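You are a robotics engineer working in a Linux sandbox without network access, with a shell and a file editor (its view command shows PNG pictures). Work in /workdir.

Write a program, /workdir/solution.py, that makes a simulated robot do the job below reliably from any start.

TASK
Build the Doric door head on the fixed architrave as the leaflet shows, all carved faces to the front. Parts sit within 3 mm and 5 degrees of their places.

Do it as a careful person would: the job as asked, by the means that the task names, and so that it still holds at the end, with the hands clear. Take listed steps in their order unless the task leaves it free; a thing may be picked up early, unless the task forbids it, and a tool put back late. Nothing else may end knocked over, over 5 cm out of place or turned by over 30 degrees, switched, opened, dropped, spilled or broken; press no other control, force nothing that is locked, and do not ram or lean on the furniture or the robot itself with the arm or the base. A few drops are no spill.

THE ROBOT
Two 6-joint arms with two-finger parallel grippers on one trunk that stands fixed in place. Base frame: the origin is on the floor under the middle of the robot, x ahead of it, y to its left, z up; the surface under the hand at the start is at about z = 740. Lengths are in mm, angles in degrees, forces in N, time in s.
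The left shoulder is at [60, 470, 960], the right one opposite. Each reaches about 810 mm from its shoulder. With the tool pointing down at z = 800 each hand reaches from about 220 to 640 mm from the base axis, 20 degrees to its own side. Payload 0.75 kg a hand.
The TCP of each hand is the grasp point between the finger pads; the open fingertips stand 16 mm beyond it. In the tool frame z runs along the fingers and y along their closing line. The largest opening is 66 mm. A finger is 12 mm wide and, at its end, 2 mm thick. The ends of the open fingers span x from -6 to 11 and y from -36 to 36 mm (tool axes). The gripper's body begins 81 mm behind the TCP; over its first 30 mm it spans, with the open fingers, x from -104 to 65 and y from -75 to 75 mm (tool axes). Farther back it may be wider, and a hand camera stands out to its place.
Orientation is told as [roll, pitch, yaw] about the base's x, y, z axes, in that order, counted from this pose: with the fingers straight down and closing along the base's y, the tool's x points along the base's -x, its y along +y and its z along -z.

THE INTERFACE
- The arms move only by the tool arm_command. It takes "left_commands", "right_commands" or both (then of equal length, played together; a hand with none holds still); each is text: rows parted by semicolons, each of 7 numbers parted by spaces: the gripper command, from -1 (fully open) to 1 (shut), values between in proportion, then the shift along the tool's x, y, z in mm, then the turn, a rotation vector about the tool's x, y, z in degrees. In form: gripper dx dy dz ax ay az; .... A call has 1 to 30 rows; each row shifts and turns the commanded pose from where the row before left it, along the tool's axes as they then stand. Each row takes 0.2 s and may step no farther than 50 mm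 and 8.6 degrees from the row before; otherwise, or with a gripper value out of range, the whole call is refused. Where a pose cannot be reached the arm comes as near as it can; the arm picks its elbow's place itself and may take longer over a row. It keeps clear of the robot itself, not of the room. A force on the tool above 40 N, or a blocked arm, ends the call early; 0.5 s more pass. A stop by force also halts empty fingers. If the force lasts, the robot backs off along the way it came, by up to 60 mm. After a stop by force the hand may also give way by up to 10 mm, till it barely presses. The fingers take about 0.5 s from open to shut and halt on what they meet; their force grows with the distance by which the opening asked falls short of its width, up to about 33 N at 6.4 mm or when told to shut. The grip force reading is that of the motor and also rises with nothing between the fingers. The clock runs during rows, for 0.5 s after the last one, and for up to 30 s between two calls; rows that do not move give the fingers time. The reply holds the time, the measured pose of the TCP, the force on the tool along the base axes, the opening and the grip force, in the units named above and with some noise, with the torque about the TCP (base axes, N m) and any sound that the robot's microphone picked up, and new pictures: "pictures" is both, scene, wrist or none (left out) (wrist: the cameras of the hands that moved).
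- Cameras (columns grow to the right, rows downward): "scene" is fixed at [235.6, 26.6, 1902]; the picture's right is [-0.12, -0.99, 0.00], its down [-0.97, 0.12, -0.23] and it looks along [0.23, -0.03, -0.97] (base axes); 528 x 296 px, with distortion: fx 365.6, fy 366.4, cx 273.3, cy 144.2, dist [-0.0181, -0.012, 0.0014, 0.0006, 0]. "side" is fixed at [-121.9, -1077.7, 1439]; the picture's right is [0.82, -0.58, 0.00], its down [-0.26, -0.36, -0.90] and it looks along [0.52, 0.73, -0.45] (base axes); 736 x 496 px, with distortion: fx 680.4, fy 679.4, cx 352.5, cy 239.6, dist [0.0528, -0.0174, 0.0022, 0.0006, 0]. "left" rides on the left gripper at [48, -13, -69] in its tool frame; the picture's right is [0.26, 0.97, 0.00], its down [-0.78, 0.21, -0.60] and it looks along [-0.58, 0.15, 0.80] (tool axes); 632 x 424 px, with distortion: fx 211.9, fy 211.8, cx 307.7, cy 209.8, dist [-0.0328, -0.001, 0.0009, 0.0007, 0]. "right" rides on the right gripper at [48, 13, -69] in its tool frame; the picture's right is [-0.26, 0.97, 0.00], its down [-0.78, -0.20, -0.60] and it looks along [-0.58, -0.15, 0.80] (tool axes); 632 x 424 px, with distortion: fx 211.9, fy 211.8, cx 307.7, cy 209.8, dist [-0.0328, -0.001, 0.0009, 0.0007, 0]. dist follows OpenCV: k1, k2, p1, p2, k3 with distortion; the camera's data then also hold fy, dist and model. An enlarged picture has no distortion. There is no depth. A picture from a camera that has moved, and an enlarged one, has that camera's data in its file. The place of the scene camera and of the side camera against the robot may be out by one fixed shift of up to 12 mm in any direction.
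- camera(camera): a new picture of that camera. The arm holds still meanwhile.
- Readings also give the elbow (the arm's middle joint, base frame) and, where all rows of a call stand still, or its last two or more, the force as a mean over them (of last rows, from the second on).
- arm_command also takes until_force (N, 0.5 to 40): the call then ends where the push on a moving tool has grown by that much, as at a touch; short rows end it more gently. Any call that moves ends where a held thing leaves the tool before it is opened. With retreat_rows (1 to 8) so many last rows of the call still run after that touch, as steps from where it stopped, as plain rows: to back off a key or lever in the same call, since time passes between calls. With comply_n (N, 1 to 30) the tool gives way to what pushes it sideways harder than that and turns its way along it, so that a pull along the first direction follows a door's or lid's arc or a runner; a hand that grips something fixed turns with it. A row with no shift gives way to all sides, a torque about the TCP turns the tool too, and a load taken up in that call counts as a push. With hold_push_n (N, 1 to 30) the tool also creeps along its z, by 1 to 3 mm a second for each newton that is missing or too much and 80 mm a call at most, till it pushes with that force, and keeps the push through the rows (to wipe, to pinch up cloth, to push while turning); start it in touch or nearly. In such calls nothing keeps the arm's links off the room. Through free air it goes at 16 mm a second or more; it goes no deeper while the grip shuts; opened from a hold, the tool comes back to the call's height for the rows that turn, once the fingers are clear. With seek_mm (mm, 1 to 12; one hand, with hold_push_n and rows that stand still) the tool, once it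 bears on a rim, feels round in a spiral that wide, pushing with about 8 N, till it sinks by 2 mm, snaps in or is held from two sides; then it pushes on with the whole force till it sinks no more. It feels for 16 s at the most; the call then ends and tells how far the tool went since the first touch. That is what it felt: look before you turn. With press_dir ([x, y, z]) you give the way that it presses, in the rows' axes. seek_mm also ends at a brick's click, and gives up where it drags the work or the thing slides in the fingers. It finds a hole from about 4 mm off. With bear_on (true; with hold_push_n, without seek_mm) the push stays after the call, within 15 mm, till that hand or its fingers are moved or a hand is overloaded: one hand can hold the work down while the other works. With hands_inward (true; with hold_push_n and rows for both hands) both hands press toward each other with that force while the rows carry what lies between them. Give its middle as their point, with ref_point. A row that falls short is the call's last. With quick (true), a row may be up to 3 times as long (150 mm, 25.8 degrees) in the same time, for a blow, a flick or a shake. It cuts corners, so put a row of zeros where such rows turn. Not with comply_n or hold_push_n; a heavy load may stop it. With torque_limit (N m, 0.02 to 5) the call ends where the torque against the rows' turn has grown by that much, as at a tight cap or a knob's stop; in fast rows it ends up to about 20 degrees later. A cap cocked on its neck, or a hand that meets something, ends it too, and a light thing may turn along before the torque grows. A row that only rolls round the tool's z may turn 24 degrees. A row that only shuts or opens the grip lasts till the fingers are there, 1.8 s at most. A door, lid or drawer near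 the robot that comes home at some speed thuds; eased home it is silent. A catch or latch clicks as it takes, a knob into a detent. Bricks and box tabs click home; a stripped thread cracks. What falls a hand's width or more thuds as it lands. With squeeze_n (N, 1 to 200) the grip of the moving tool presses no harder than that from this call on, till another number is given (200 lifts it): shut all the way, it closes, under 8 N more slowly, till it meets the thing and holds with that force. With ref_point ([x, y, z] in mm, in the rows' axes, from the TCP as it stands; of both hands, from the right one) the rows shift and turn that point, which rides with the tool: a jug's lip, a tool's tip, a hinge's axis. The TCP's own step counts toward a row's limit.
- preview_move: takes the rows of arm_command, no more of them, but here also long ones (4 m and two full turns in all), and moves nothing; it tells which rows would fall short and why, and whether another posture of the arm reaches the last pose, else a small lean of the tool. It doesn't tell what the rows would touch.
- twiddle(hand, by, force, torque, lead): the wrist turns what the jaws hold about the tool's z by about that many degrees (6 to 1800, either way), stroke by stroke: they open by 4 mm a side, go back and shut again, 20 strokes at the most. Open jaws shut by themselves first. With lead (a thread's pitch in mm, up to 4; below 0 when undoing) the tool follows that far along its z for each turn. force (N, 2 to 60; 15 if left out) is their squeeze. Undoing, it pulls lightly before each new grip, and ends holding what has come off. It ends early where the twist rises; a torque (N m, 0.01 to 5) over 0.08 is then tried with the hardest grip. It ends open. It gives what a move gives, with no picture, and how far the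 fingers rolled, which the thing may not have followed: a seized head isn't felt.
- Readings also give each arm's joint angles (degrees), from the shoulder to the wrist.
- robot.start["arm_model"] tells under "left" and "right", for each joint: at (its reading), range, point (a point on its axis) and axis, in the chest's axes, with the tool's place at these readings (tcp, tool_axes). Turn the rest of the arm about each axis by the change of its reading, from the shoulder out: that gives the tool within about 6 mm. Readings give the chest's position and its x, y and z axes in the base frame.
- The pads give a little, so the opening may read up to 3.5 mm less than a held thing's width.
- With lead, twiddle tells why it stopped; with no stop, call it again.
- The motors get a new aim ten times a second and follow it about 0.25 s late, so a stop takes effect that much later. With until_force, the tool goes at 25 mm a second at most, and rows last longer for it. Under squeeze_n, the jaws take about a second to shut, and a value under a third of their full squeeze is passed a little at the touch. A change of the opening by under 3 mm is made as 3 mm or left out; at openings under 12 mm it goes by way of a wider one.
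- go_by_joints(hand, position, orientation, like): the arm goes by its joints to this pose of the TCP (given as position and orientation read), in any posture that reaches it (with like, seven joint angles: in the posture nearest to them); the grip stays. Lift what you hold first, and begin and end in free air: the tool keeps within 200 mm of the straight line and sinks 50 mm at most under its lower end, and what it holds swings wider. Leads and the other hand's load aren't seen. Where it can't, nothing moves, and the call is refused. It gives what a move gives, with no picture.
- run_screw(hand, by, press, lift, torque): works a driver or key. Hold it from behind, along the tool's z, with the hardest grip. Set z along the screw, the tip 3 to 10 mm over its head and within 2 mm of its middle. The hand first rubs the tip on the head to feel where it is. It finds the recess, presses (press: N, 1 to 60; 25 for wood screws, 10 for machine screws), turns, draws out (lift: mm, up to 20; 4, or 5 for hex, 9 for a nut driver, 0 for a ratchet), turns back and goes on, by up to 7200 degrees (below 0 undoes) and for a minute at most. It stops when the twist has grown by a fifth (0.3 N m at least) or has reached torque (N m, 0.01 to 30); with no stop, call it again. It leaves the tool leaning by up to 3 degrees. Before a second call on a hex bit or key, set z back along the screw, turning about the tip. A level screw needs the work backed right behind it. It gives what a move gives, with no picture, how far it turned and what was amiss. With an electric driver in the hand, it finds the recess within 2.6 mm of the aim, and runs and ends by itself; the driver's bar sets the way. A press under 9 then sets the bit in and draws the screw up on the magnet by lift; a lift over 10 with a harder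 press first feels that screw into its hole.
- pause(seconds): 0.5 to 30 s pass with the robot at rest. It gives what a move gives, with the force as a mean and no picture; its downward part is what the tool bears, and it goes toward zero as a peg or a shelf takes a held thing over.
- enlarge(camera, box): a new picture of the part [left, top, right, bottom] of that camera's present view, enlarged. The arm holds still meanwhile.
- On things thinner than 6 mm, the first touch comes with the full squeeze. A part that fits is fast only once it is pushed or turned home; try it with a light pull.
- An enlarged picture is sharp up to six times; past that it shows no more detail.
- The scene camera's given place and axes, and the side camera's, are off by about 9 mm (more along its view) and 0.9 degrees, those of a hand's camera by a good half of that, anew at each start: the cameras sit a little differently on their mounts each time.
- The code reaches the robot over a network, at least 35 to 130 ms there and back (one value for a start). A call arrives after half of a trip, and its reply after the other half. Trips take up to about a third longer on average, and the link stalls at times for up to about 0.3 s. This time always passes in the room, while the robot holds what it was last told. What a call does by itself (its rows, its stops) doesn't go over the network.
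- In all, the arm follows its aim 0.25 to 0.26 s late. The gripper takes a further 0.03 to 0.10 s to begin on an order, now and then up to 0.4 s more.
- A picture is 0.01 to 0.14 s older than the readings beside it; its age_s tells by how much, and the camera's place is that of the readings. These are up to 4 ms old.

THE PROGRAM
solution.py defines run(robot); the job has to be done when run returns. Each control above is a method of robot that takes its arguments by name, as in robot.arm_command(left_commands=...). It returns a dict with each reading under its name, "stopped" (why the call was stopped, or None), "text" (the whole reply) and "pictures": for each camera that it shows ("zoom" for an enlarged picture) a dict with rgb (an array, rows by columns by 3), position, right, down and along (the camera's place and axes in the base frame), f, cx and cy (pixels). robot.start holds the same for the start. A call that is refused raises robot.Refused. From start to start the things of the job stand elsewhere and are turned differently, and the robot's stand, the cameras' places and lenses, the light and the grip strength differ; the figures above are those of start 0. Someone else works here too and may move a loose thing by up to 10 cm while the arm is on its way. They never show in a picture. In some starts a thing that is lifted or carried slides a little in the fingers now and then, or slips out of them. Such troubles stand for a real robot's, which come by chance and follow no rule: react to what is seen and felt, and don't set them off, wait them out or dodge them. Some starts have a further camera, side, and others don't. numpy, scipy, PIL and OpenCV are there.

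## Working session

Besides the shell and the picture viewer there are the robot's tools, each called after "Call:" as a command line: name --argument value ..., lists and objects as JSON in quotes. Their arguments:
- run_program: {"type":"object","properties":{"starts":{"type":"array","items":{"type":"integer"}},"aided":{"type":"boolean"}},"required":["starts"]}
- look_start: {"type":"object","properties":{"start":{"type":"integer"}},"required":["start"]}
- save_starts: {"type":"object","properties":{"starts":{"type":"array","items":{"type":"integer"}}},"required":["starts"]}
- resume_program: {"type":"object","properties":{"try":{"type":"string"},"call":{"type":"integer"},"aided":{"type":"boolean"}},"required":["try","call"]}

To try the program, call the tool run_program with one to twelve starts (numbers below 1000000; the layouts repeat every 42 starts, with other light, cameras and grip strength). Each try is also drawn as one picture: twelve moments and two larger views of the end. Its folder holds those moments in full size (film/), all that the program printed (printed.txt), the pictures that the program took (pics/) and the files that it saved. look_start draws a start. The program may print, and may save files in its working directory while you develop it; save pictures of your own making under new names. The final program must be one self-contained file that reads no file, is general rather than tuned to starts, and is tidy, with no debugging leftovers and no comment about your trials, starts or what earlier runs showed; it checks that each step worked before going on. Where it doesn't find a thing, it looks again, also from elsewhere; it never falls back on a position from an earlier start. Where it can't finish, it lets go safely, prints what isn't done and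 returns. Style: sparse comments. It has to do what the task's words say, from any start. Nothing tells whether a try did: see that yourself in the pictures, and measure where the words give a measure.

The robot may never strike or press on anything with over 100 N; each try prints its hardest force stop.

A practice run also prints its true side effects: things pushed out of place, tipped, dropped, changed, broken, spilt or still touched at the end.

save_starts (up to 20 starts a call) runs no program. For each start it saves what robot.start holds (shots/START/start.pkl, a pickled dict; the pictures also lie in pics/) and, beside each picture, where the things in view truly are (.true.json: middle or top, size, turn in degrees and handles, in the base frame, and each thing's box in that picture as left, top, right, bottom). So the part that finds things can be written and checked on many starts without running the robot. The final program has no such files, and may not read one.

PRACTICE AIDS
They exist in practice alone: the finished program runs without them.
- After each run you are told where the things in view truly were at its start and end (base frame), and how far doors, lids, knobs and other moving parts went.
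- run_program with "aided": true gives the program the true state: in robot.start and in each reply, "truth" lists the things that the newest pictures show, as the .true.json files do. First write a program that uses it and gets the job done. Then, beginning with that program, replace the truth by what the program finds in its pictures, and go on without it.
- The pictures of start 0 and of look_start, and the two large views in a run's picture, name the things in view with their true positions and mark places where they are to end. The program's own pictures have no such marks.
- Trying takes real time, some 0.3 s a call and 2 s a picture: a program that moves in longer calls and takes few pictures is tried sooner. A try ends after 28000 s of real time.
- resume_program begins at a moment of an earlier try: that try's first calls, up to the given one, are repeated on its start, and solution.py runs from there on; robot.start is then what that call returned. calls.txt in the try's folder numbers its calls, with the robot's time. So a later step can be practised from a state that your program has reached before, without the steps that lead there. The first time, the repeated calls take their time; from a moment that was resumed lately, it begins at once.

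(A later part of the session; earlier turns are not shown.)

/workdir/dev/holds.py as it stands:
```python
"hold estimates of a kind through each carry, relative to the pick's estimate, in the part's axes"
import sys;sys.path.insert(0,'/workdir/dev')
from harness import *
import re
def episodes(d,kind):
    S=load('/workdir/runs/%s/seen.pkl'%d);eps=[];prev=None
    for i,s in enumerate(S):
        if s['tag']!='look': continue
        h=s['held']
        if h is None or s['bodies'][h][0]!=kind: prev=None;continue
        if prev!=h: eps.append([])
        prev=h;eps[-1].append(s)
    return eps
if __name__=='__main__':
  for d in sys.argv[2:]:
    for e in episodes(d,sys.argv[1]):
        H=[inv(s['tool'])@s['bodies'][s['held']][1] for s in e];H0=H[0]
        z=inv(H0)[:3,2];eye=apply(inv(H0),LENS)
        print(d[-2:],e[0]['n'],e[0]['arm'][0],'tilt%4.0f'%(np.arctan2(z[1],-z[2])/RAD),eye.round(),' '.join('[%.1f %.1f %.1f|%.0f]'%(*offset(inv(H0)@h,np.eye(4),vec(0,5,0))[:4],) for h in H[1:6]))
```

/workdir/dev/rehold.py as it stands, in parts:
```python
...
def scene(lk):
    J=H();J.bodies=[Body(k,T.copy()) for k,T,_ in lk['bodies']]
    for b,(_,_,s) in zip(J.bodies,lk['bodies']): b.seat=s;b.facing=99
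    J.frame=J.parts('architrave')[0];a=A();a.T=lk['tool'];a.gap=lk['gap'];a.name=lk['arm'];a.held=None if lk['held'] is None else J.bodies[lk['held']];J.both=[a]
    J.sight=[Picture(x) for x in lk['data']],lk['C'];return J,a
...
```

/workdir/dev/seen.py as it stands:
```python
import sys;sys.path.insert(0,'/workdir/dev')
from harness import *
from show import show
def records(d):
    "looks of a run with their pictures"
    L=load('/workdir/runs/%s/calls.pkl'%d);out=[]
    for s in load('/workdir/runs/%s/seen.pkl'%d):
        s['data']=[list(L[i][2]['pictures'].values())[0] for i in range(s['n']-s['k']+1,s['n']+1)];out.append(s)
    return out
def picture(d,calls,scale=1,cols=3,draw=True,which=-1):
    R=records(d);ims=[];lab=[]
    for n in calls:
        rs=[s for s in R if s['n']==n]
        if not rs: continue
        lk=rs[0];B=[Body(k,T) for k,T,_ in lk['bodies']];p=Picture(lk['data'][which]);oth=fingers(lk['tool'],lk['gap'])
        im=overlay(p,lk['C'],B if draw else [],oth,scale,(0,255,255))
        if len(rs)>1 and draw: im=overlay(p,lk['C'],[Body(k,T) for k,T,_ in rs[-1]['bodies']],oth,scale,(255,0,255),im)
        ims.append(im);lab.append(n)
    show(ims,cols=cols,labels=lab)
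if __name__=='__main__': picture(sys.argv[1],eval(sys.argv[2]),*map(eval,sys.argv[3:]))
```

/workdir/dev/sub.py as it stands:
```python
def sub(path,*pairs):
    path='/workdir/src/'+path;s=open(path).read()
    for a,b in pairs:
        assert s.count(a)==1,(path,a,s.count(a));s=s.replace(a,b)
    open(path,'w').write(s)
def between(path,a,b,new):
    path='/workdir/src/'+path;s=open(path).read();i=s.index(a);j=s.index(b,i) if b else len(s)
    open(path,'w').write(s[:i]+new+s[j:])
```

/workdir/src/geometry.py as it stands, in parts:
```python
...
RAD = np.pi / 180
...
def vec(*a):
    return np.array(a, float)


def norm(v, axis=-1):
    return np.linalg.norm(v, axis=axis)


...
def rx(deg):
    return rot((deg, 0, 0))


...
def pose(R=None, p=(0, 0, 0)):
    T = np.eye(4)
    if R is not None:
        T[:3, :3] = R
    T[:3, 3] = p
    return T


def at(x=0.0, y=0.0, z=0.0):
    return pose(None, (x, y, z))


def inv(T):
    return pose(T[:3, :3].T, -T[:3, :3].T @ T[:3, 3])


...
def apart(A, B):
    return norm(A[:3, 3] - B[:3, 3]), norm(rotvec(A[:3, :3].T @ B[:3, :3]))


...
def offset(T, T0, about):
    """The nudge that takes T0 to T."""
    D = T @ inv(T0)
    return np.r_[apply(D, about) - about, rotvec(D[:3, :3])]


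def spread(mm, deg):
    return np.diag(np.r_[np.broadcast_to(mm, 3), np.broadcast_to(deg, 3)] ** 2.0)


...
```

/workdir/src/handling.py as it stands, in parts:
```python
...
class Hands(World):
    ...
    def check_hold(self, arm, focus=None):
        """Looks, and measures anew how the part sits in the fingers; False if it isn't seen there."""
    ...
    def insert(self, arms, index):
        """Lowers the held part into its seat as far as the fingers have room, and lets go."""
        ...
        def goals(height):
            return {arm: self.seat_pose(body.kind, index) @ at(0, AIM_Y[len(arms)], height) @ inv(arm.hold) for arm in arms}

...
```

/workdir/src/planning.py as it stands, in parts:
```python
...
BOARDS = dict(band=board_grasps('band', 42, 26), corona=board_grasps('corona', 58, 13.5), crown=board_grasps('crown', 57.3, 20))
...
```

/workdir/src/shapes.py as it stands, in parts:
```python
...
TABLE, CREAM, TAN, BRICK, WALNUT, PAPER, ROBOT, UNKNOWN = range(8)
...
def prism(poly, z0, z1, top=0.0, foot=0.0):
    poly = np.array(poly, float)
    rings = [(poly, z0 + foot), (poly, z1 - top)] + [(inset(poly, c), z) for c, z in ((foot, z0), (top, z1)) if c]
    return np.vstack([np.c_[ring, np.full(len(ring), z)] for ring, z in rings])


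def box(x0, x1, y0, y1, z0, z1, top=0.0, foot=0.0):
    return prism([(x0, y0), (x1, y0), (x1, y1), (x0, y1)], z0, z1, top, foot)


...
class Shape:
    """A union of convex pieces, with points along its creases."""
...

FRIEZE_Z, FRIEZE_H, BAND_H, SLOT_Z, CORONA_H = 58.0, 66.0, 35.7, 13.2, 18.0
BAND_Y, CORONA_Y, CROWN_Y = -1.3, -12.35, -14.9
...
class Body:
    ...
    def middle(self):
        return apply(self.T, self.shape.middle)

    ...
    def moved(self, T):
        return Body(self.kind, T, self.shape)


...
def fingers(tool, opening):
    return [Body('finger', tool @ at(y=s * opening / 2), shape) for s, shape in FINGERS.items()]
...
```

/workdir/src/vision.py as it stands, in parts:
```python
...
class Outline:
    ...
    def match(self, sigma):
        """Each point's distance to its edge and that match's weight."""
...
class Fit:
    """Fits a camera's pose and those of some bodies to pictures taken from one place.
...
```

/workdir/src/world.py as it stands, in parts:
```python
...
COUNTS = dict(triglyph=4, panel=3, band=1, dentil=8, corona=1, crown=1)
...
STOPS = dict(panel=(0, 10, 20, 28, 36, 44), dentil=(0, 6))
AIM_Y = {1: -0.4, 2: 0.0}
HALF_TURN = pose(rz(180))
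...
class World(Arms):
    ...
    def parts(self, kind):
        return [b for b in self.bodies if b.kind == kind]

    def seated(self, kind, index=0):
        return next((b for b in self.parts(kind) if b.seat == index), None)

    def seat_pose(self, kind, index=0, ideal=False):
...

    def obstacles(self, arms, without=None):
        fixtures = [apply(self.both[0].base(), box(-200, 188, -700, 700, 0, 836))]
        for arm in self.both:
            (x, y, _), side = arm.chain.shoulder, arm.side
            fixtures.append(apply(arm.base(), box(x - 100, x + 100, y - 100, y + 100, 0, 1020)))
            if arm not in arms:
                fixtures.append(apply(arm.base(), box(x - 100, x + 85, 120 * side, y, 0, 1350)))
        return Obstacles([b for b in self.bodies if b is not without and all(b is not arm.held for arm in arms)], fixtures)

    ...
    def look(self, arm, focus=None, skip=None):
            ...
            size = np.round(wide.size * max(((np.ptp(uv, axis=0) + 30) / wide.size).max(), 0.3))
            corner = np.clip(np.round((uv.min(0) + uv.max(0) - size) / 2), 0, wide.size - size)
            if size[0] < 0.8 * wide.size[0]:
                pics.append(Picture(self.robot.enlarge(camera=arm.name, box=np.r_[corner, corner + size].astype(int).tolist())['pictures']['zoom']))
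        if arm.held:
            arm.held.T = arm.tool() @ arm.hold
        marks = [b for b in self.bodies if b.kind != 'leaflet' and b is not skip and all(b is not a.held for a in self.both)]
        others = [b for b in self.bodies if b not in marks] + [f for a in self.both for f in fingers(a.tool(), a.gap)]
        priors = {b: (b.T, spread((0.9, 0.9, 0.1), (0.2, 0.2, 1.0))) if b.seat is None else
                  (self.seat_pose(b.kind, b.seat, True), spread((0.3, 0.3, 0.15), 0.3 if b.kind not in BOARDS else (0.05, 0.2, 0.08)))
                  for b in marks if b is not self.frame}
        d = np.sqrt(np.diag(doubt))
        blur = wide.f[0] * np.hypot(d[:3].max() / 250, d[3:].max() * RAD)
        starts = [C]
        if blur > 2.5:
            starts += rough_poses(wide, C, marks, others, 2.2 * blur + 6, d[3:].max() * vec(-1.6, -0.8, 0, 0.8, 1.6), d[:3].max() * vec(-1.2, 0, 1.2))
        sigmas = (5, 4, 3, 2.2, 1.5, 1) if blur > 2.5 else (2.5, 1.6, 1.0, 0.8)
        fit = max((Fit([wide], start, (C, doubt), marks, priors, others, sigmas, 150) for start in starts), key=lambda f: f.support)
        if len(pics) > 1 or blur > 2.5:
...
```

View /workdir/v/a.png

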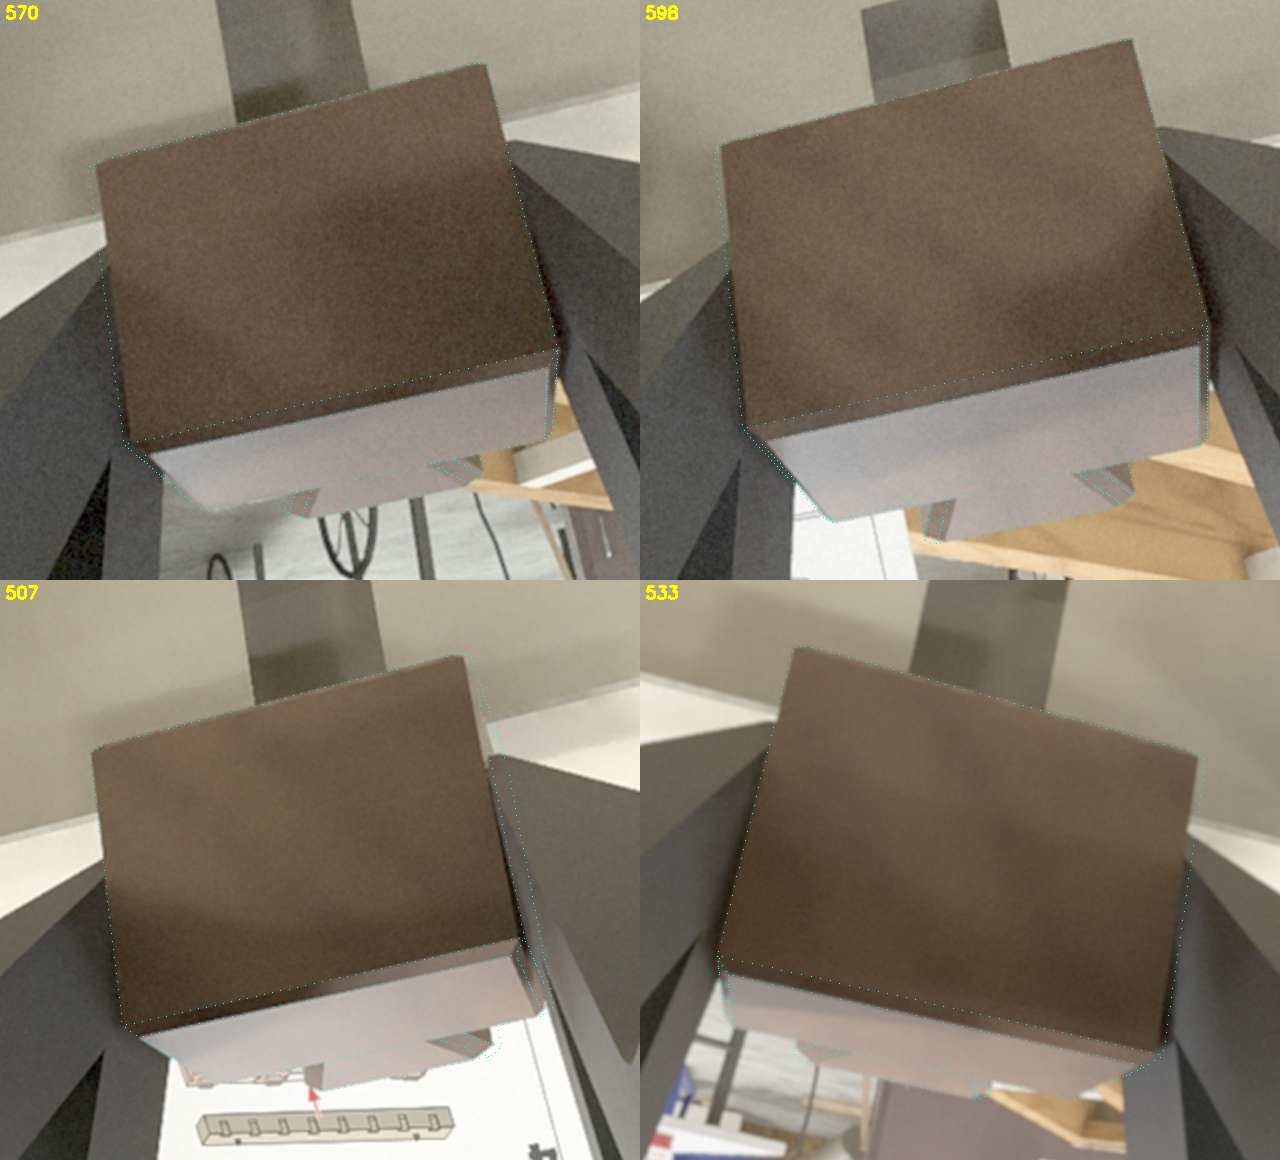

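```bash
cd /workdir; cat > dev/dentil.py <<'E'
import sys;sys.path.insert(0,'/workdir/dev')
from rehold import *
def make(w,d,h,c,f,n,t,l,tc,tf,th):
    tail=prism([(-n,-1.5),(n,-1.5),(t,l),(-t,l)],0,h+th,tc,tf)
    return Shape((WALNUT,[box(-w,w,-d,0,0,h,c,f),tail]))
cases=[]
for d in ('022_start10','022_start11','022_start12','022_start9'):
    R={s['n']:s for s in records(d) if s['tag']=='look'}
    for e in episodes(d,'dentil'):
        if len(e)<3: continue
        H0=inv(e[0]['tool'])@e[0]['bodies'][e[0]['held']][1];lk=R[e[2]['n']];z=inv(H0)[:3,2];tilt=np.arctan2(z[1],-z[2])/RAD
        if tilt>52 or (d,e[0]['n']) in (('022_start11',620),('022_start11',502),('022_start11',698),('022_start9',672)): continue
        J,a=scene(lk);cases.append([J.sight[0][-1],lk['C'],a.T@H0,a.T@H0,[b for b in J.bodies if b is not a.held and b.kind=='band']+[Body('finger',f.T@at(y=1.6*np.sign(f.shape.middle[1])),f.shape) for f in fingers(a.T,a.gap)],tilt])
    del R
print(len(cases))
def total(p,sig=(1.3,0.9),store=False):
    S=make(*p);tot=0;offs=[]
    for c in cases:
        b=Body('dentil',c[3],S);f=Fit([c[0]],c[1],None,[b],{b:(c[2],spread(2.5,3))},c[4],sig,600)
        o=f.outlines[0];d,w=o.match(1.2);tot+=(o.fit.sum()-0.15*len(o.fit));offs.append(np.r_[c[5],offset(inv(c[2])@f.T[b],np.eye(4),vec(0,5,0))[:4],f.score])
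        if store: c[3]=f.T[b]
    return tot,np.array(offs)
p=np.array([14.1,18.4,22.5,.8,.8,5.25,8.55,9.7,.8,.8,0.0])
total(p,(8,6,4,3,2,1.5,1),True)
for rnd in range(3):
    for k in range(1,len(p)):
        st=0.3 if k in(1,7) else 0.15;v=[total(p+s*st*np.eye(len(p))[k])[0] for s in(-1,0,1)]
        cur=v[0]-2*v[1]+v[2];p[k]+=st*(np.clip((v[0]-v[2])/2/cur,-1.5,1.5) if cur<0 else np.sign(v[2]-v[0]))
        if k in(3,4,8,9): p[k]=max(p[k],0.2)
    t,o=total(p,(3,2,1.3,0.9),True);print(p.round(2).tolist(),t,flush=True)
np.set_printoptions(precision=2);print(o[o[:,0].argsort()])
E
time python dev/dentil.py
```

```text
27
[14.1, 18.33, 22.72, 0.79, 0.91, 5.1, 8.54, 9.44, 1.02, 0.95, 0.11] 2811.2575075380532
[14.1, 18.26, 22.89, 0.8, 0.93, 4.98, 8.53, 9.4, 1.13, 1.1, 0.06] 2869.971205542197
[14.1, 17.92, 22.99, 0.81, 0.88, 5.07, 8.5, 9.43, 1.2, 1.1, -0.0] 2952.0647202940727
[[ 5.   -0.33 -0.46 -0.08  0.09  0.45]
 [19.6  -0.57  0.42  0.14 -0.01  0.55]
 [19.65  0.51 -0.13  0.46  0.07  0.59]
 [19.66 -0.25  0.73  0.1  -0.48  0.55]
 [19.67 -0.33  0.1   1.02 -0.05  0.59]
 [19.8  -0.06 -0.51  0.02 -0.02  0.52]
 [19.83 -0.93  0.07  0.46  0.    0.46]
 [19.91  0.58 -0.51 -0.11  0.02  0.5 ]
 [19.97 -0.72 -0.37 -0.15 -0.29  0.57]
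 [20.   -0.2  -0.32  0.16 -0.07  0.52]
 [20.04  0.47 -0.02 -0.07  0.12  0.51]
 [20.12 -0.82 -0.12 -0.23 -0.14  0.54]
 [20.21  0.07 -0.09 -0.15  0.14  0.47]
 [24.86 -1.05 -0.14  2.23 -0.04  0.53]
 [24.91 -0.51 -0.28  0.69  0.04  0.54]
 [24.92 -0.2  -0.41 -0.15 -0.09  0.5 ]
 [25.01  0.24  0.19  0.46 -0.11  0.52]
 [30.31 -0.25 -0.49 -0.21  0.15  0.41]
 [35.16 -0.13 -0.44 -0.63 -0.41  0.39]
 [35.35 -0.04  0.31  1.59  0.1   0.46]
 [39.71 -0.6  -0.03  0.68  0.22  0.47]
 [39.76 -0.67 -0.93  0.57 -0.01  0.46]
 [39.98 -0.85 -0.28 -0.61 -0.03  0.49]
 [40.19 -0.56 -0.2   0.08 -0.02  0.46]
 [44.84 -0.03  0.49 -0.73  0.08  0.51]
 [44.88  0.32 -0.59  0.15  0.16  0.47]
 [50.37  0.25  0.31  1.18  0.08  0.6 ]]
real	0m44.402s
user	0m43.605s
sys	0m0.554s
```

```bash
cd /workdir; sed -i 's/^p=np.array.*/p=np.array([14.0,17.9,22.9,.8,.85,5.05,8.45,9.45,1.2,1.1,0.0])/; s/range(3):$/range(4):/; s/;print(o\[o\[:,0\].argsort()\])/;print(np.median(o,0),o.std(0))/' dev/dentil.py; python dev/dentil.py; python dev/rehold.py panel 022_start9 022_start10 022_start11 022_start12 022_start8; python dev/rehold.py triglyph 022_start9 022_start10 022_start11
```

```text
27
[14.0, 17.69, 22.84, 0.8, 0.82, 5.1, 8.45, 9.49, 1.23, 1.16, -0.04] 2960.6173094172646
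[14.0, 17.7, 22.85, 0.8, 0.83, 5.11, 8.47, 9.59, 1.25, 1.09, -0.07] 2981.3826864470693
[14.0, 17.71, 22.85, 0.8, 0.82, 5.12, 8.47, 9.68, 1.26, 1.05, -0.1] 2987.5482700651783
[14.0, 17.69, 22.83, 0.8, 0.81, 5.12, 8.47, 9.74, 1.27, 0.98, -0.12] 2997.088235786626
[24.86 -0.23 -0.78  0.59  0.13  0.53] [10.72  0.46  0.37  0.66  0.16  0.06]
t9 259 r  -0 [0.3 0.2 -0.3|-0]49 [0.0 0.3 -0.3|-0]45 [-0.0 0.3 -0.3|-0]47 [-0.2 0.4 -0.7|-0]45
t9 286 r  -0 [-3.5 0.4 -0.3|-0]51 [-3.6 0.4 -0.5|-0]54 [-3.7 0.4 -0.4|-0]53 [-3.7 0.4 -0.4|-0]56
t9 321 r  30 [0.5 0.0 1.6|1]49 [0.5 0.0 1.5|1]54
t9 338 l  -0 [-0.3 -0.5 0.6|-0]63 [-0.5 -0.7 0.8|-0]62 [-0.4 -0.6 0.7|-0]58 [0.1 -0.6 1.3|-0]63
10 223 r   0 [1.6 -0.5 0.4|-0]56 [1.4 -0.6 0.3|0]62 [1.4 -0.6 0.2|-0]59 [1.3 -0.6 0.2|0]62
10 257 r   0 [2.6 -1.5 0.6|-1]55 [2.2 -1.5 0.6|-1]59 [2.2 -1.5 0.5|-1]59 [2.2 -1.4 0.7|-1]61
10 287 r  -0 [-9.9 0.0 -1.1|-0]18/51 [-9.8 -0.1 -0.9|-1]50
10 305 l  -0 [0.6 0.7 0.4|0]59 [0.5 0.7 0.5|0]63 [0.6 0.7 0.5|0]58 [0.7 0.7 0.5|0]56
11 197 r  -0 [0.7 0.2 -0.5|0]56 [1.5 -0.2 -2.4|-0]34 [0.4 -0.0 -3.6|0]44 [-0.1 0.1 -4.1|0]49
11 228 r  -0 [1.0 -0.6 -1.3|-1]52 [0.8 -0.6 -1.3|-1]50 [0.7 -0.6 -1.4|-1]47 [0.6 -0.5 -1.5|-1]47 [0.6 -0.3 -1.6|-1]44
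11 279 r  -0 [-0.8 0.5 -0.1|1]41 [-2.3 0.4 -3.2|0]47
11 296 l  -0 [-1.4 0.0 -0.3|0]63 [-1.3 0.1 -0.6|0]63 [-1.3 0.1 -0.5|0]57 [-1.3 0.0 -0.5|0]57
12 193 r   0 [2.5 0.4 1.4|0]66 [2.5 0.3 1.3|0]61 [2.4 0.4 1.3|0]57 [2.4 0.3 1.4|0]56
12 218 r   0 [-0.2 0.0 2.3|0]57 [0.5 -0.2 2.5|-0]54 [1.6 0.4 2.9|0]56 [1.3 0.5 3.1|0]52
12 245 r   0 [1.3 0.3 0.2|0]51 [1.2 0.4 0.2|0]49
12 263 l  -0 [-0.3 0.1 0.9|-0]63 [-0.1 0.2 0.5|-0]65 [0.0 0.2 0.5|-0]65 [0.2 0.3 0.6|0]63
t8 233 r  -0 [0.8 -0.2 -0.0|0]58 [0.6 -0.3 -0.2|0]61 [0.6 -0.3 -0.2|0]60 [0.6 -0.4 -0.2|0]60
t8 258 r  -0 [-2.4 -0.7 -1.2|-0]56 [-2.1 -0.9 -1.0|-1]58 [-2.1 -0.9 -1.0|-1]59 [-2.4 -0.7 -1.5|-0]59
t8 288 r  -0 [1.0 -0.2 -0.2|0]57 [1.0 -0.2 -0.1|0]54
t8 306 l   0 [5.8 0.2 -7.1|2]16/37 [6.5 -0.0 -4.4|2]38 [14.1 -3.0 -12.4|-1]22/34 [31.6 -3.1 -19.0|-1]18/53
t8 351 l   0 [-0.2 1.1 -0.6|1]54 [-1.1 0.8 -2.8|0]58 [-1.1 0.8 -2.8|0]60 [-1.2 0.9 -3.0|0]58
t9 76 r  30 [0.0 -0.2 0.1|-0]45 [0.1 -0.2 0.2|0]45 [-0.0 -0.1 0.1|0]43 [-0.0 -0.1 0.0|0]43
t9 100 r  30 [1.0 -0.3 -0.0|0]49 [1.0 -0.3 0.3|0]45 [0.9 -0.4 0.3|0]44 [1.0 -0.8 0.2|-0]43
t9 123 r   0 [0.3 -0.2 0.2|0]45
t9 155 r -90 [0.2 -0.4 0.3|0]47 [0.1 -0.3 0.3|0]48
t9 170 r -50 [0.2 0.9 -0.6|1]41 [0.2 0.2 -0.6|0]49
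t9 189 l  -0 [0.0 -0.5 1.0|0]55 [0.0 -0.4 1.1|0]56 [-0.0 -0.4 1.2|0]56 [0.1 -0.4 1.1|0]56
t9 215 r   0 [-0.2 0.6 -0.1|0]43 [-0.2 0.4 -0.0|0]44
t9 232 l  40 [0.2 0.1 0.8|0]52 [0.1 -0.2 0.9|0]51 [0.0 -0.2 0.9|0]51 [0.1 0.9 1.2|1]48
10 58 r  -0 [0.2 -0.4 0.9|0]43 [-0.1 -0.5 0.9|0]54 [0.1 -0.6 1.0|0]54 [2.0 -0.9 1.0|-0]56
10 89 r  30 [-0.3 0.3 0.7|0]43 [-0.5 0.2 0.9|0]45 [-0.5 0.2 0.9|0]43 [-0.4 0.2 0.9|1]40
10 110 r  -1 [-0.7 -0.0 0.6|-0]48 [-0.9 0.0 0.8|0]47
10 126 l   0 [1.1 0.6 0.8|-0]47 [1.1 0.7 0.8|-0]48 [1.2 0.7 0.7|-0]52 [1.3 0.7 0.6|-0]52 [2.7 1.1 0.6|0]52
10 177 r   0 [0.5 -0.7 0.7|-0]46 [0.5 -0.9 0.9|-0]50
10 193 l  40 [-0.9 0.5 0.4|0]45 [-1.0 0.4 0.5|0]49 [-1.1 0.4 0.4|0]49 [-1.0 0.4 0.4|0]48
11 53 r  30 [-0.2 -0.5 -0.1|0]40 [-0.2 -0.5 -0.3|0]40 [-0.2 -0.4 -0.4|0]39 [-0.1 -0.4 -0.5|0]39
11 80 r  -0 [0.9 0.0 -0.2|-0]38 [0.8 -0.0 0.0|-0]46 [0.6 -0.0 -0.3|-0]46 [0.8 -0.0 -0.1|-0]44
11 103 r   0 [-0.2 -0.3 0.1|0]46 [-0.1 -0.2 0.2|0]43
11 119 l  -0 [-1.4 -0.1 0.4|-0]51 [-1.2 0.1 0.2|-0]51 [-1.2 0.1 0.1|-0]50 [-1.0 0.2 0.1|0]53
11 151 r  -0 [0.4 -0.1 0.5|-0]37 [1.4 -0.1 -4.4|0]33/42
11 167 l  50 [-0.5 -0.9 -0.6|0]46 [-0.6 -1.7 -0.2|0]48 [-0.6 -1.8 -0.3|0]48 [-0.6 -1.8 -0.2|0]48
```

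```bash
cd /workdir; python - <<'E'
import sys;sys.path.insert(0,'dev')
from sub import *
between('shapes.py',"    tail = prism([(-5.4","def corona","""    tail = prism([(-5.15, -1.5), (5.15, -1.5), (8.55, 9.8), (-8.55, 9.8)], 0, 23, 1.25, 1.1)
    return Shape((WALNUT, [box(-14.1, 14.1, -17.9, 0, 0, 23, 0.8, 0.8), tail]))


""")
E
cat > /tmp/c3.py <<'E'
import sys;sys.path.insert(0,'/workdir/dev')
from rehold import *
np.set_printoptions(precision=2)
rows={'in':[],'rel':[],'audit':[]}
for d in ('022_start10','022_start11','022_start12','022_start8'):
    RR=records(d);R={s['n']:s for s in RR if s['tag']=='look'}
    for e in episodes(d,'dentil'):
        if len(e)<4: continue
        hold=inv(e[0]['tool'])@e[0]['bodies'][e[0]['held']][1]
        for s in e:
            J,a=scene(R[s['n']]);a.hold=hold;a.held.T=a.T@hold;J.check_hold(a);hold=a.hold
        seat=min((J.seat_pose('dentil',i) for i in range(8)),key=lambda T:apart(T,a.held.T)[0]);rows['in'].append(offset(inv(seat)@a.held.T,np.eye(4),vec(0,5,0)))
    for n,lk in R.items():
        if lk['held'] is not None: continue
        J,a=scene(lk)
        if not J.seated('band') or J.seated('corona'): continue
        for b in J.parts('dentil'):
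            if b.seat is None or norm(b.middle-lk['C'][:3,3])>200: continue
            seat=J.seat_pose('dentil',b.seat);g=b.moved(seat@pose(rx(2.9)));f=Fit(J.sight[0],lk['C'],None,[g],{g:(g.T,spread(1.5,2))},[x for x in J.bodies if x is not b]+fingers(a.T,a.gap),(2,1.4,1,0.8))
            if f.score>0.35 and f.count[g]>100: rows['audit' if lk['k']==2 else 'rel'].append(np.r_[offset(inv(seat)@f.T[g],np.eye(4),vec(0,0,0)),f.score])
for k,v in rows.items(): v=np.array(v);print(k,len(v),np.median(v,0),v.std(0))
E
python /tmp/c3.py
```

```text
in 34 [ 0.03 -0.02 18.35  1.13  0.03  0.03] [0.28 0.58 1.57 1.4  0.71 0.54]
rel 30 [ 0.22  0.5  -0.13  3.61 -0.19 -0.01  0.42] [0.34 0.31 0.44 0.73 0.38 0.29 0.05]
audit 39 [ 0.14  0.82 -0.36  3.77  0.03 -0.05  0.4 ] [0.34 0.33 0.29 0.95 0.4  0.54 0.04]
```

```bash
cd /workdir; cat > /tmp/c4.py <<'E'
import sys;sys.path.insert(0,'/workdir/dev')
from rehold import *
np.set_printoptions(precision=2)
rows={}
for d in ('022_start10','022_start11','022_start12','022_start8','022_start9'):
    RR=records(d);R={s['n']:s for s in RR if s['tag']=='look'}
    for kind in ('triglyph','panel'):
      for e in episodes(d,kind):
        if len(e)<4: continue
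        hold=inv(e[0]['tool'])@e[0]['bodies'][e[0]['held']][1]
        for s in e:
            J,a=scene(R[s['n']]);a.hold=hold;a.held.T=a.T@hold;J.check_hold(a);hold=a.hold
        seat=min((J.seat_pose(kind,i) for i in range(COUNTS[kind])),key=lambda T:apart(T,a.held.T)[0]);rows.setdefault(kind,[]).append(offset(inv(seat)@a.held.T,np.eye(4),vec(0,0,0)))
for k,v in rows.items(): v=np.array(v);print(k,len(v),np.median(v,0),v.std(0));print(v)
E
python /tmp/c4.py; sed -i "s/^FROM=.*/FROM={'022_start10':660,'022_start11':780,'022_start12':620,'022_start8':700}/" dev/bundle.py; grep -n "dentil" dev/bundle.py | head
```

```text
triglyph 20 [-0.08 -0.45  8.12 -0.17 -0.04  0.  ] [0.21 0.22 1.94 0.69 0.67 0.43]
[[ 0.05 -0.27  2.34 -0.13 -2.5   1.05]
 [ 0.16 -0.62  4.51  0.26  0.    0.16]
 [-0.33 -0.24  3.92  2.14 -0.88  0.86]
 [-0.28 -0.68  8.82 -0.58  0.36  0.34]
 [ 0.16 -0.13  8.13 -0.98 -0.22 -0.51]
 [-0.36 -0.52  8.15 -0.48  0.16 -0.24]
 [-0.13 -0.36  4.9  -0.31 -0.15 -0.12]
 [ 0.19 -0.42  9.27 -0.15  0.67  0.5 ]
 [-0.12 -0.46  8.05  0.54 -0.3   0.14]
 [ 0.   -0.8   7.35  0.11 -0.26  0.03]
 [-0.47 -0.88  8.12  0.27  0.49  0.21]
 [-0.34 -0.51  7.27 -0.37  0.17  0.31]
 [-0.02 -0.09  8.04  0.13 -0.43 -0.61]
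 [ 0.22 -0.25  9.59 -0.53 -0.3  -0.15]
 [-0.15 -0.31  8.76  0.34 -0.08 -0.42]
 [-0.03 -0.46  8.9  -0.73  0.11 -0.05]
 [ 0.12 -0.59  7.34 -0.2  -0.28 -0.03]
 [ 0.13 -0.57  8.42 -0.46  0.23 -0.55]
 [-0.22 -0.11  8.94 -0.97  0.68 -0.23]
 [-0.36 -0.43  9.12  0.78  0.34  0.24]]
panel 16 [-0.25 -0.57 61.65  0.03  0.23  0.04] [ 3.17 52.57 25.54  0.69  5.86  1.14]
[[   0.57   -0.7    61.99    0.62   -0.47   -0.02]
 [   0.19    0.41   62.57    0.04    0.81    0.19]
 [  -1.07   -0.62   62.84   -0.77   -0.41   -0.13]
 [  -1.12   -1.42   59.92    1.05    1.87    0.12]
 [  -0.26   -0.43   63.63    0.98    1.45   -0.5 ]
 [  -1.76   -1.59   60.16   -0.76    0.54   -1.71]
 [  -0.97    0.7    63.53    0.37    0.82   -0.53]
 [   0.34   -0.88   57.83   -0.79    0.16    0.62]
 [  -0.24   -0.46   61.11   -0.22    0.07   -0.08]
 [  -0.29    0.26   62.59    0.02    0.3     0.34]
 [   0.12   -0.53   60.18    0.61    0.83   -0.83]
 [  12.32 -217.62  -43.78   -1.02  -23.67   -3.64]
 [  -1.9    -1.68   58.88    0.19    0.07    1.54]
 [  -0.33    0.52   62.55   -0.63    0.84    0.1 ]
 [  -0.11   -0.88   61.31   -0.58   -0.76    0.83]
 [   0.07    0.38   63.62    0.97   -0.43    0.53]]
31:                    b.T=W.seat_pose(b.kind,b.seat,True);pri[b]=(b.T,spread((0.6,0.6,0.03),(0.1,2 if b.kind=='dentil' else 0.1,0.5) if b.kind not in BOARDS else (0.02,0.05,0.12)))
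```

```bash
cd /workdir; python - <<'E'
import sys;sys.path.insert(0,'dev')
from sub import *
sub('shapes.py',("58.0, 66.0, 35.7, 13.2, 18.0","58.0, 66.0, 35.9, 13.0, 18.0"))
sub('world.py',("AIM_Y = {1: -0.4, 2: 0.0}","AIM_Y = dict(triglyph=-0.4, panel=-0.4)\nDROOP = pose(rx(3.7), (0, 0.5, 0))"),
("    def obstacles(self, arms, without=None):",'''    def rest(self, kind, index, ideal=False):
        """The pose of a seated part and its covariance; a dentil hangs forward in its slot."""
        T = self.seat_pose(kind, index, ideal)
        if kind == 'dentil':
            return T @ DROOP, spread((0.3, 0.3, 0.15), (0.3, 0.8, 0.4))
        return T, spread((0.3, 0.3, 0.15), (0.05, 0.2, 0.08) if kind in BOARDS else 0.3)

    def obstacles(self, arms, without=None):'''),
("""        priors = {b: (b.T, spread((0.9, 0.9, 0.1), (0.2, 0.2, 1.0))) if b.seat is None else
                  (self.seat_pose(b.kind, b.seat, True), spread((0.3, 0.3, 0.15), 0.3 if b.kind not in BOARDS else (0.05, 0.2, 0.08)))
""","""        priors = {b: (b.T, spread((0.9, 0.9, 0.1), (0.2, 0.2, 1.0))) if b.seat is None else self.rest(b.kind, b.seat, True)
"""))
sub('handling.py',("AIM_Y[len(arms)]","AIM_Y.get(body.kind, 0)"))
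E
sed -i "s/b.T=W.seat_pose(b.kind,b.seat,True);pri/b.T=W.rest(b.kind,b.seat,True)[0];pri/; s/2 if b.kind=='dentil'/0.7 if b.kind=='dentil'/" dev/bundle.py; time python dev/bundle.py 0 022_start10 022_start11 022_start12 022_start8
```

```text
support 33020.320941526996
architrave x 199.0:+0.56 203.4:+0.34 204.0:-0.06 224.4:+0.59 225.0:-0.04
architrave y -40.3:+0.03 -25.3:-0.07 -24.7:+0.16 -20.0:-0.01 40.0:-0.29
architrave z 0.0:-0.25 16.9:-0.07 17.5:+0.03 51.3:-0.18 57.4:-0.04
triglyph x 4.6:-0.08 8.7:-0.03 12.8:+0.08 19.6:+0.02 21.9:+0.10 26.0:-0.02
triglyph y -20.0:-0.18 -15.9:-0.17 -4.2:-0.22 4.2:-0.38 20.0:-0.33
triglyph z 0.0:-0.00 56.0:-0.19
panel x 18.8:+0.04 19.8:+0.08 21.3:-0.15 30.6:-0.05
panel y -11.0:-0.35
panel z 51.3:-0.05 52.3:-0.08
band x 205.0:-0.27
band y -21.0:-0.07 21.0:-0.12
band z 0.0:+0.38 35.9:+0.17
dentil x 5.2:+0.02 8.6:-0.02 13.3:+0.03 14.1:-0.06
dentil y -17.9:+0.29 -17.1:-0.07 0.0:+0.02
dentil z 0.0:+0.20 0.8:+0.06 22.2:+0.14 23.0:+0.13
corona x 211.7:+0.30 212.5:+0.37
corona y -29.0:-0.21 -28.2:-0.13 -8.0:+0.85 0.0:+0.54 28.2:+0.00 29.0:-0.22
corona z 0.0:+0.19 0.8:+0.34 17.2:-0.01 18.0:-0.00 25.5:-0.41 27.0:-0.18
crown x 212.5:-0.06 213.0:-0.11 223.2:-0.25 225.8:-0.04 226.5:+0.16
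crown y -28.6:-0.03 -28.0:-0.25 -25.3:+0.15 -18.0:-0.02 -15.2:-0.03 -14.6:+0.03 28.6:+0.52
crown z 0.0:-0.50 4.5:-0.47 8.5:-0.49 15.5:-0.57 19.0:-0.32 22.0:-0.42 25.8:-0.16
real	0m27.810s
user	0m53.205s
sys	0m0.306s
```

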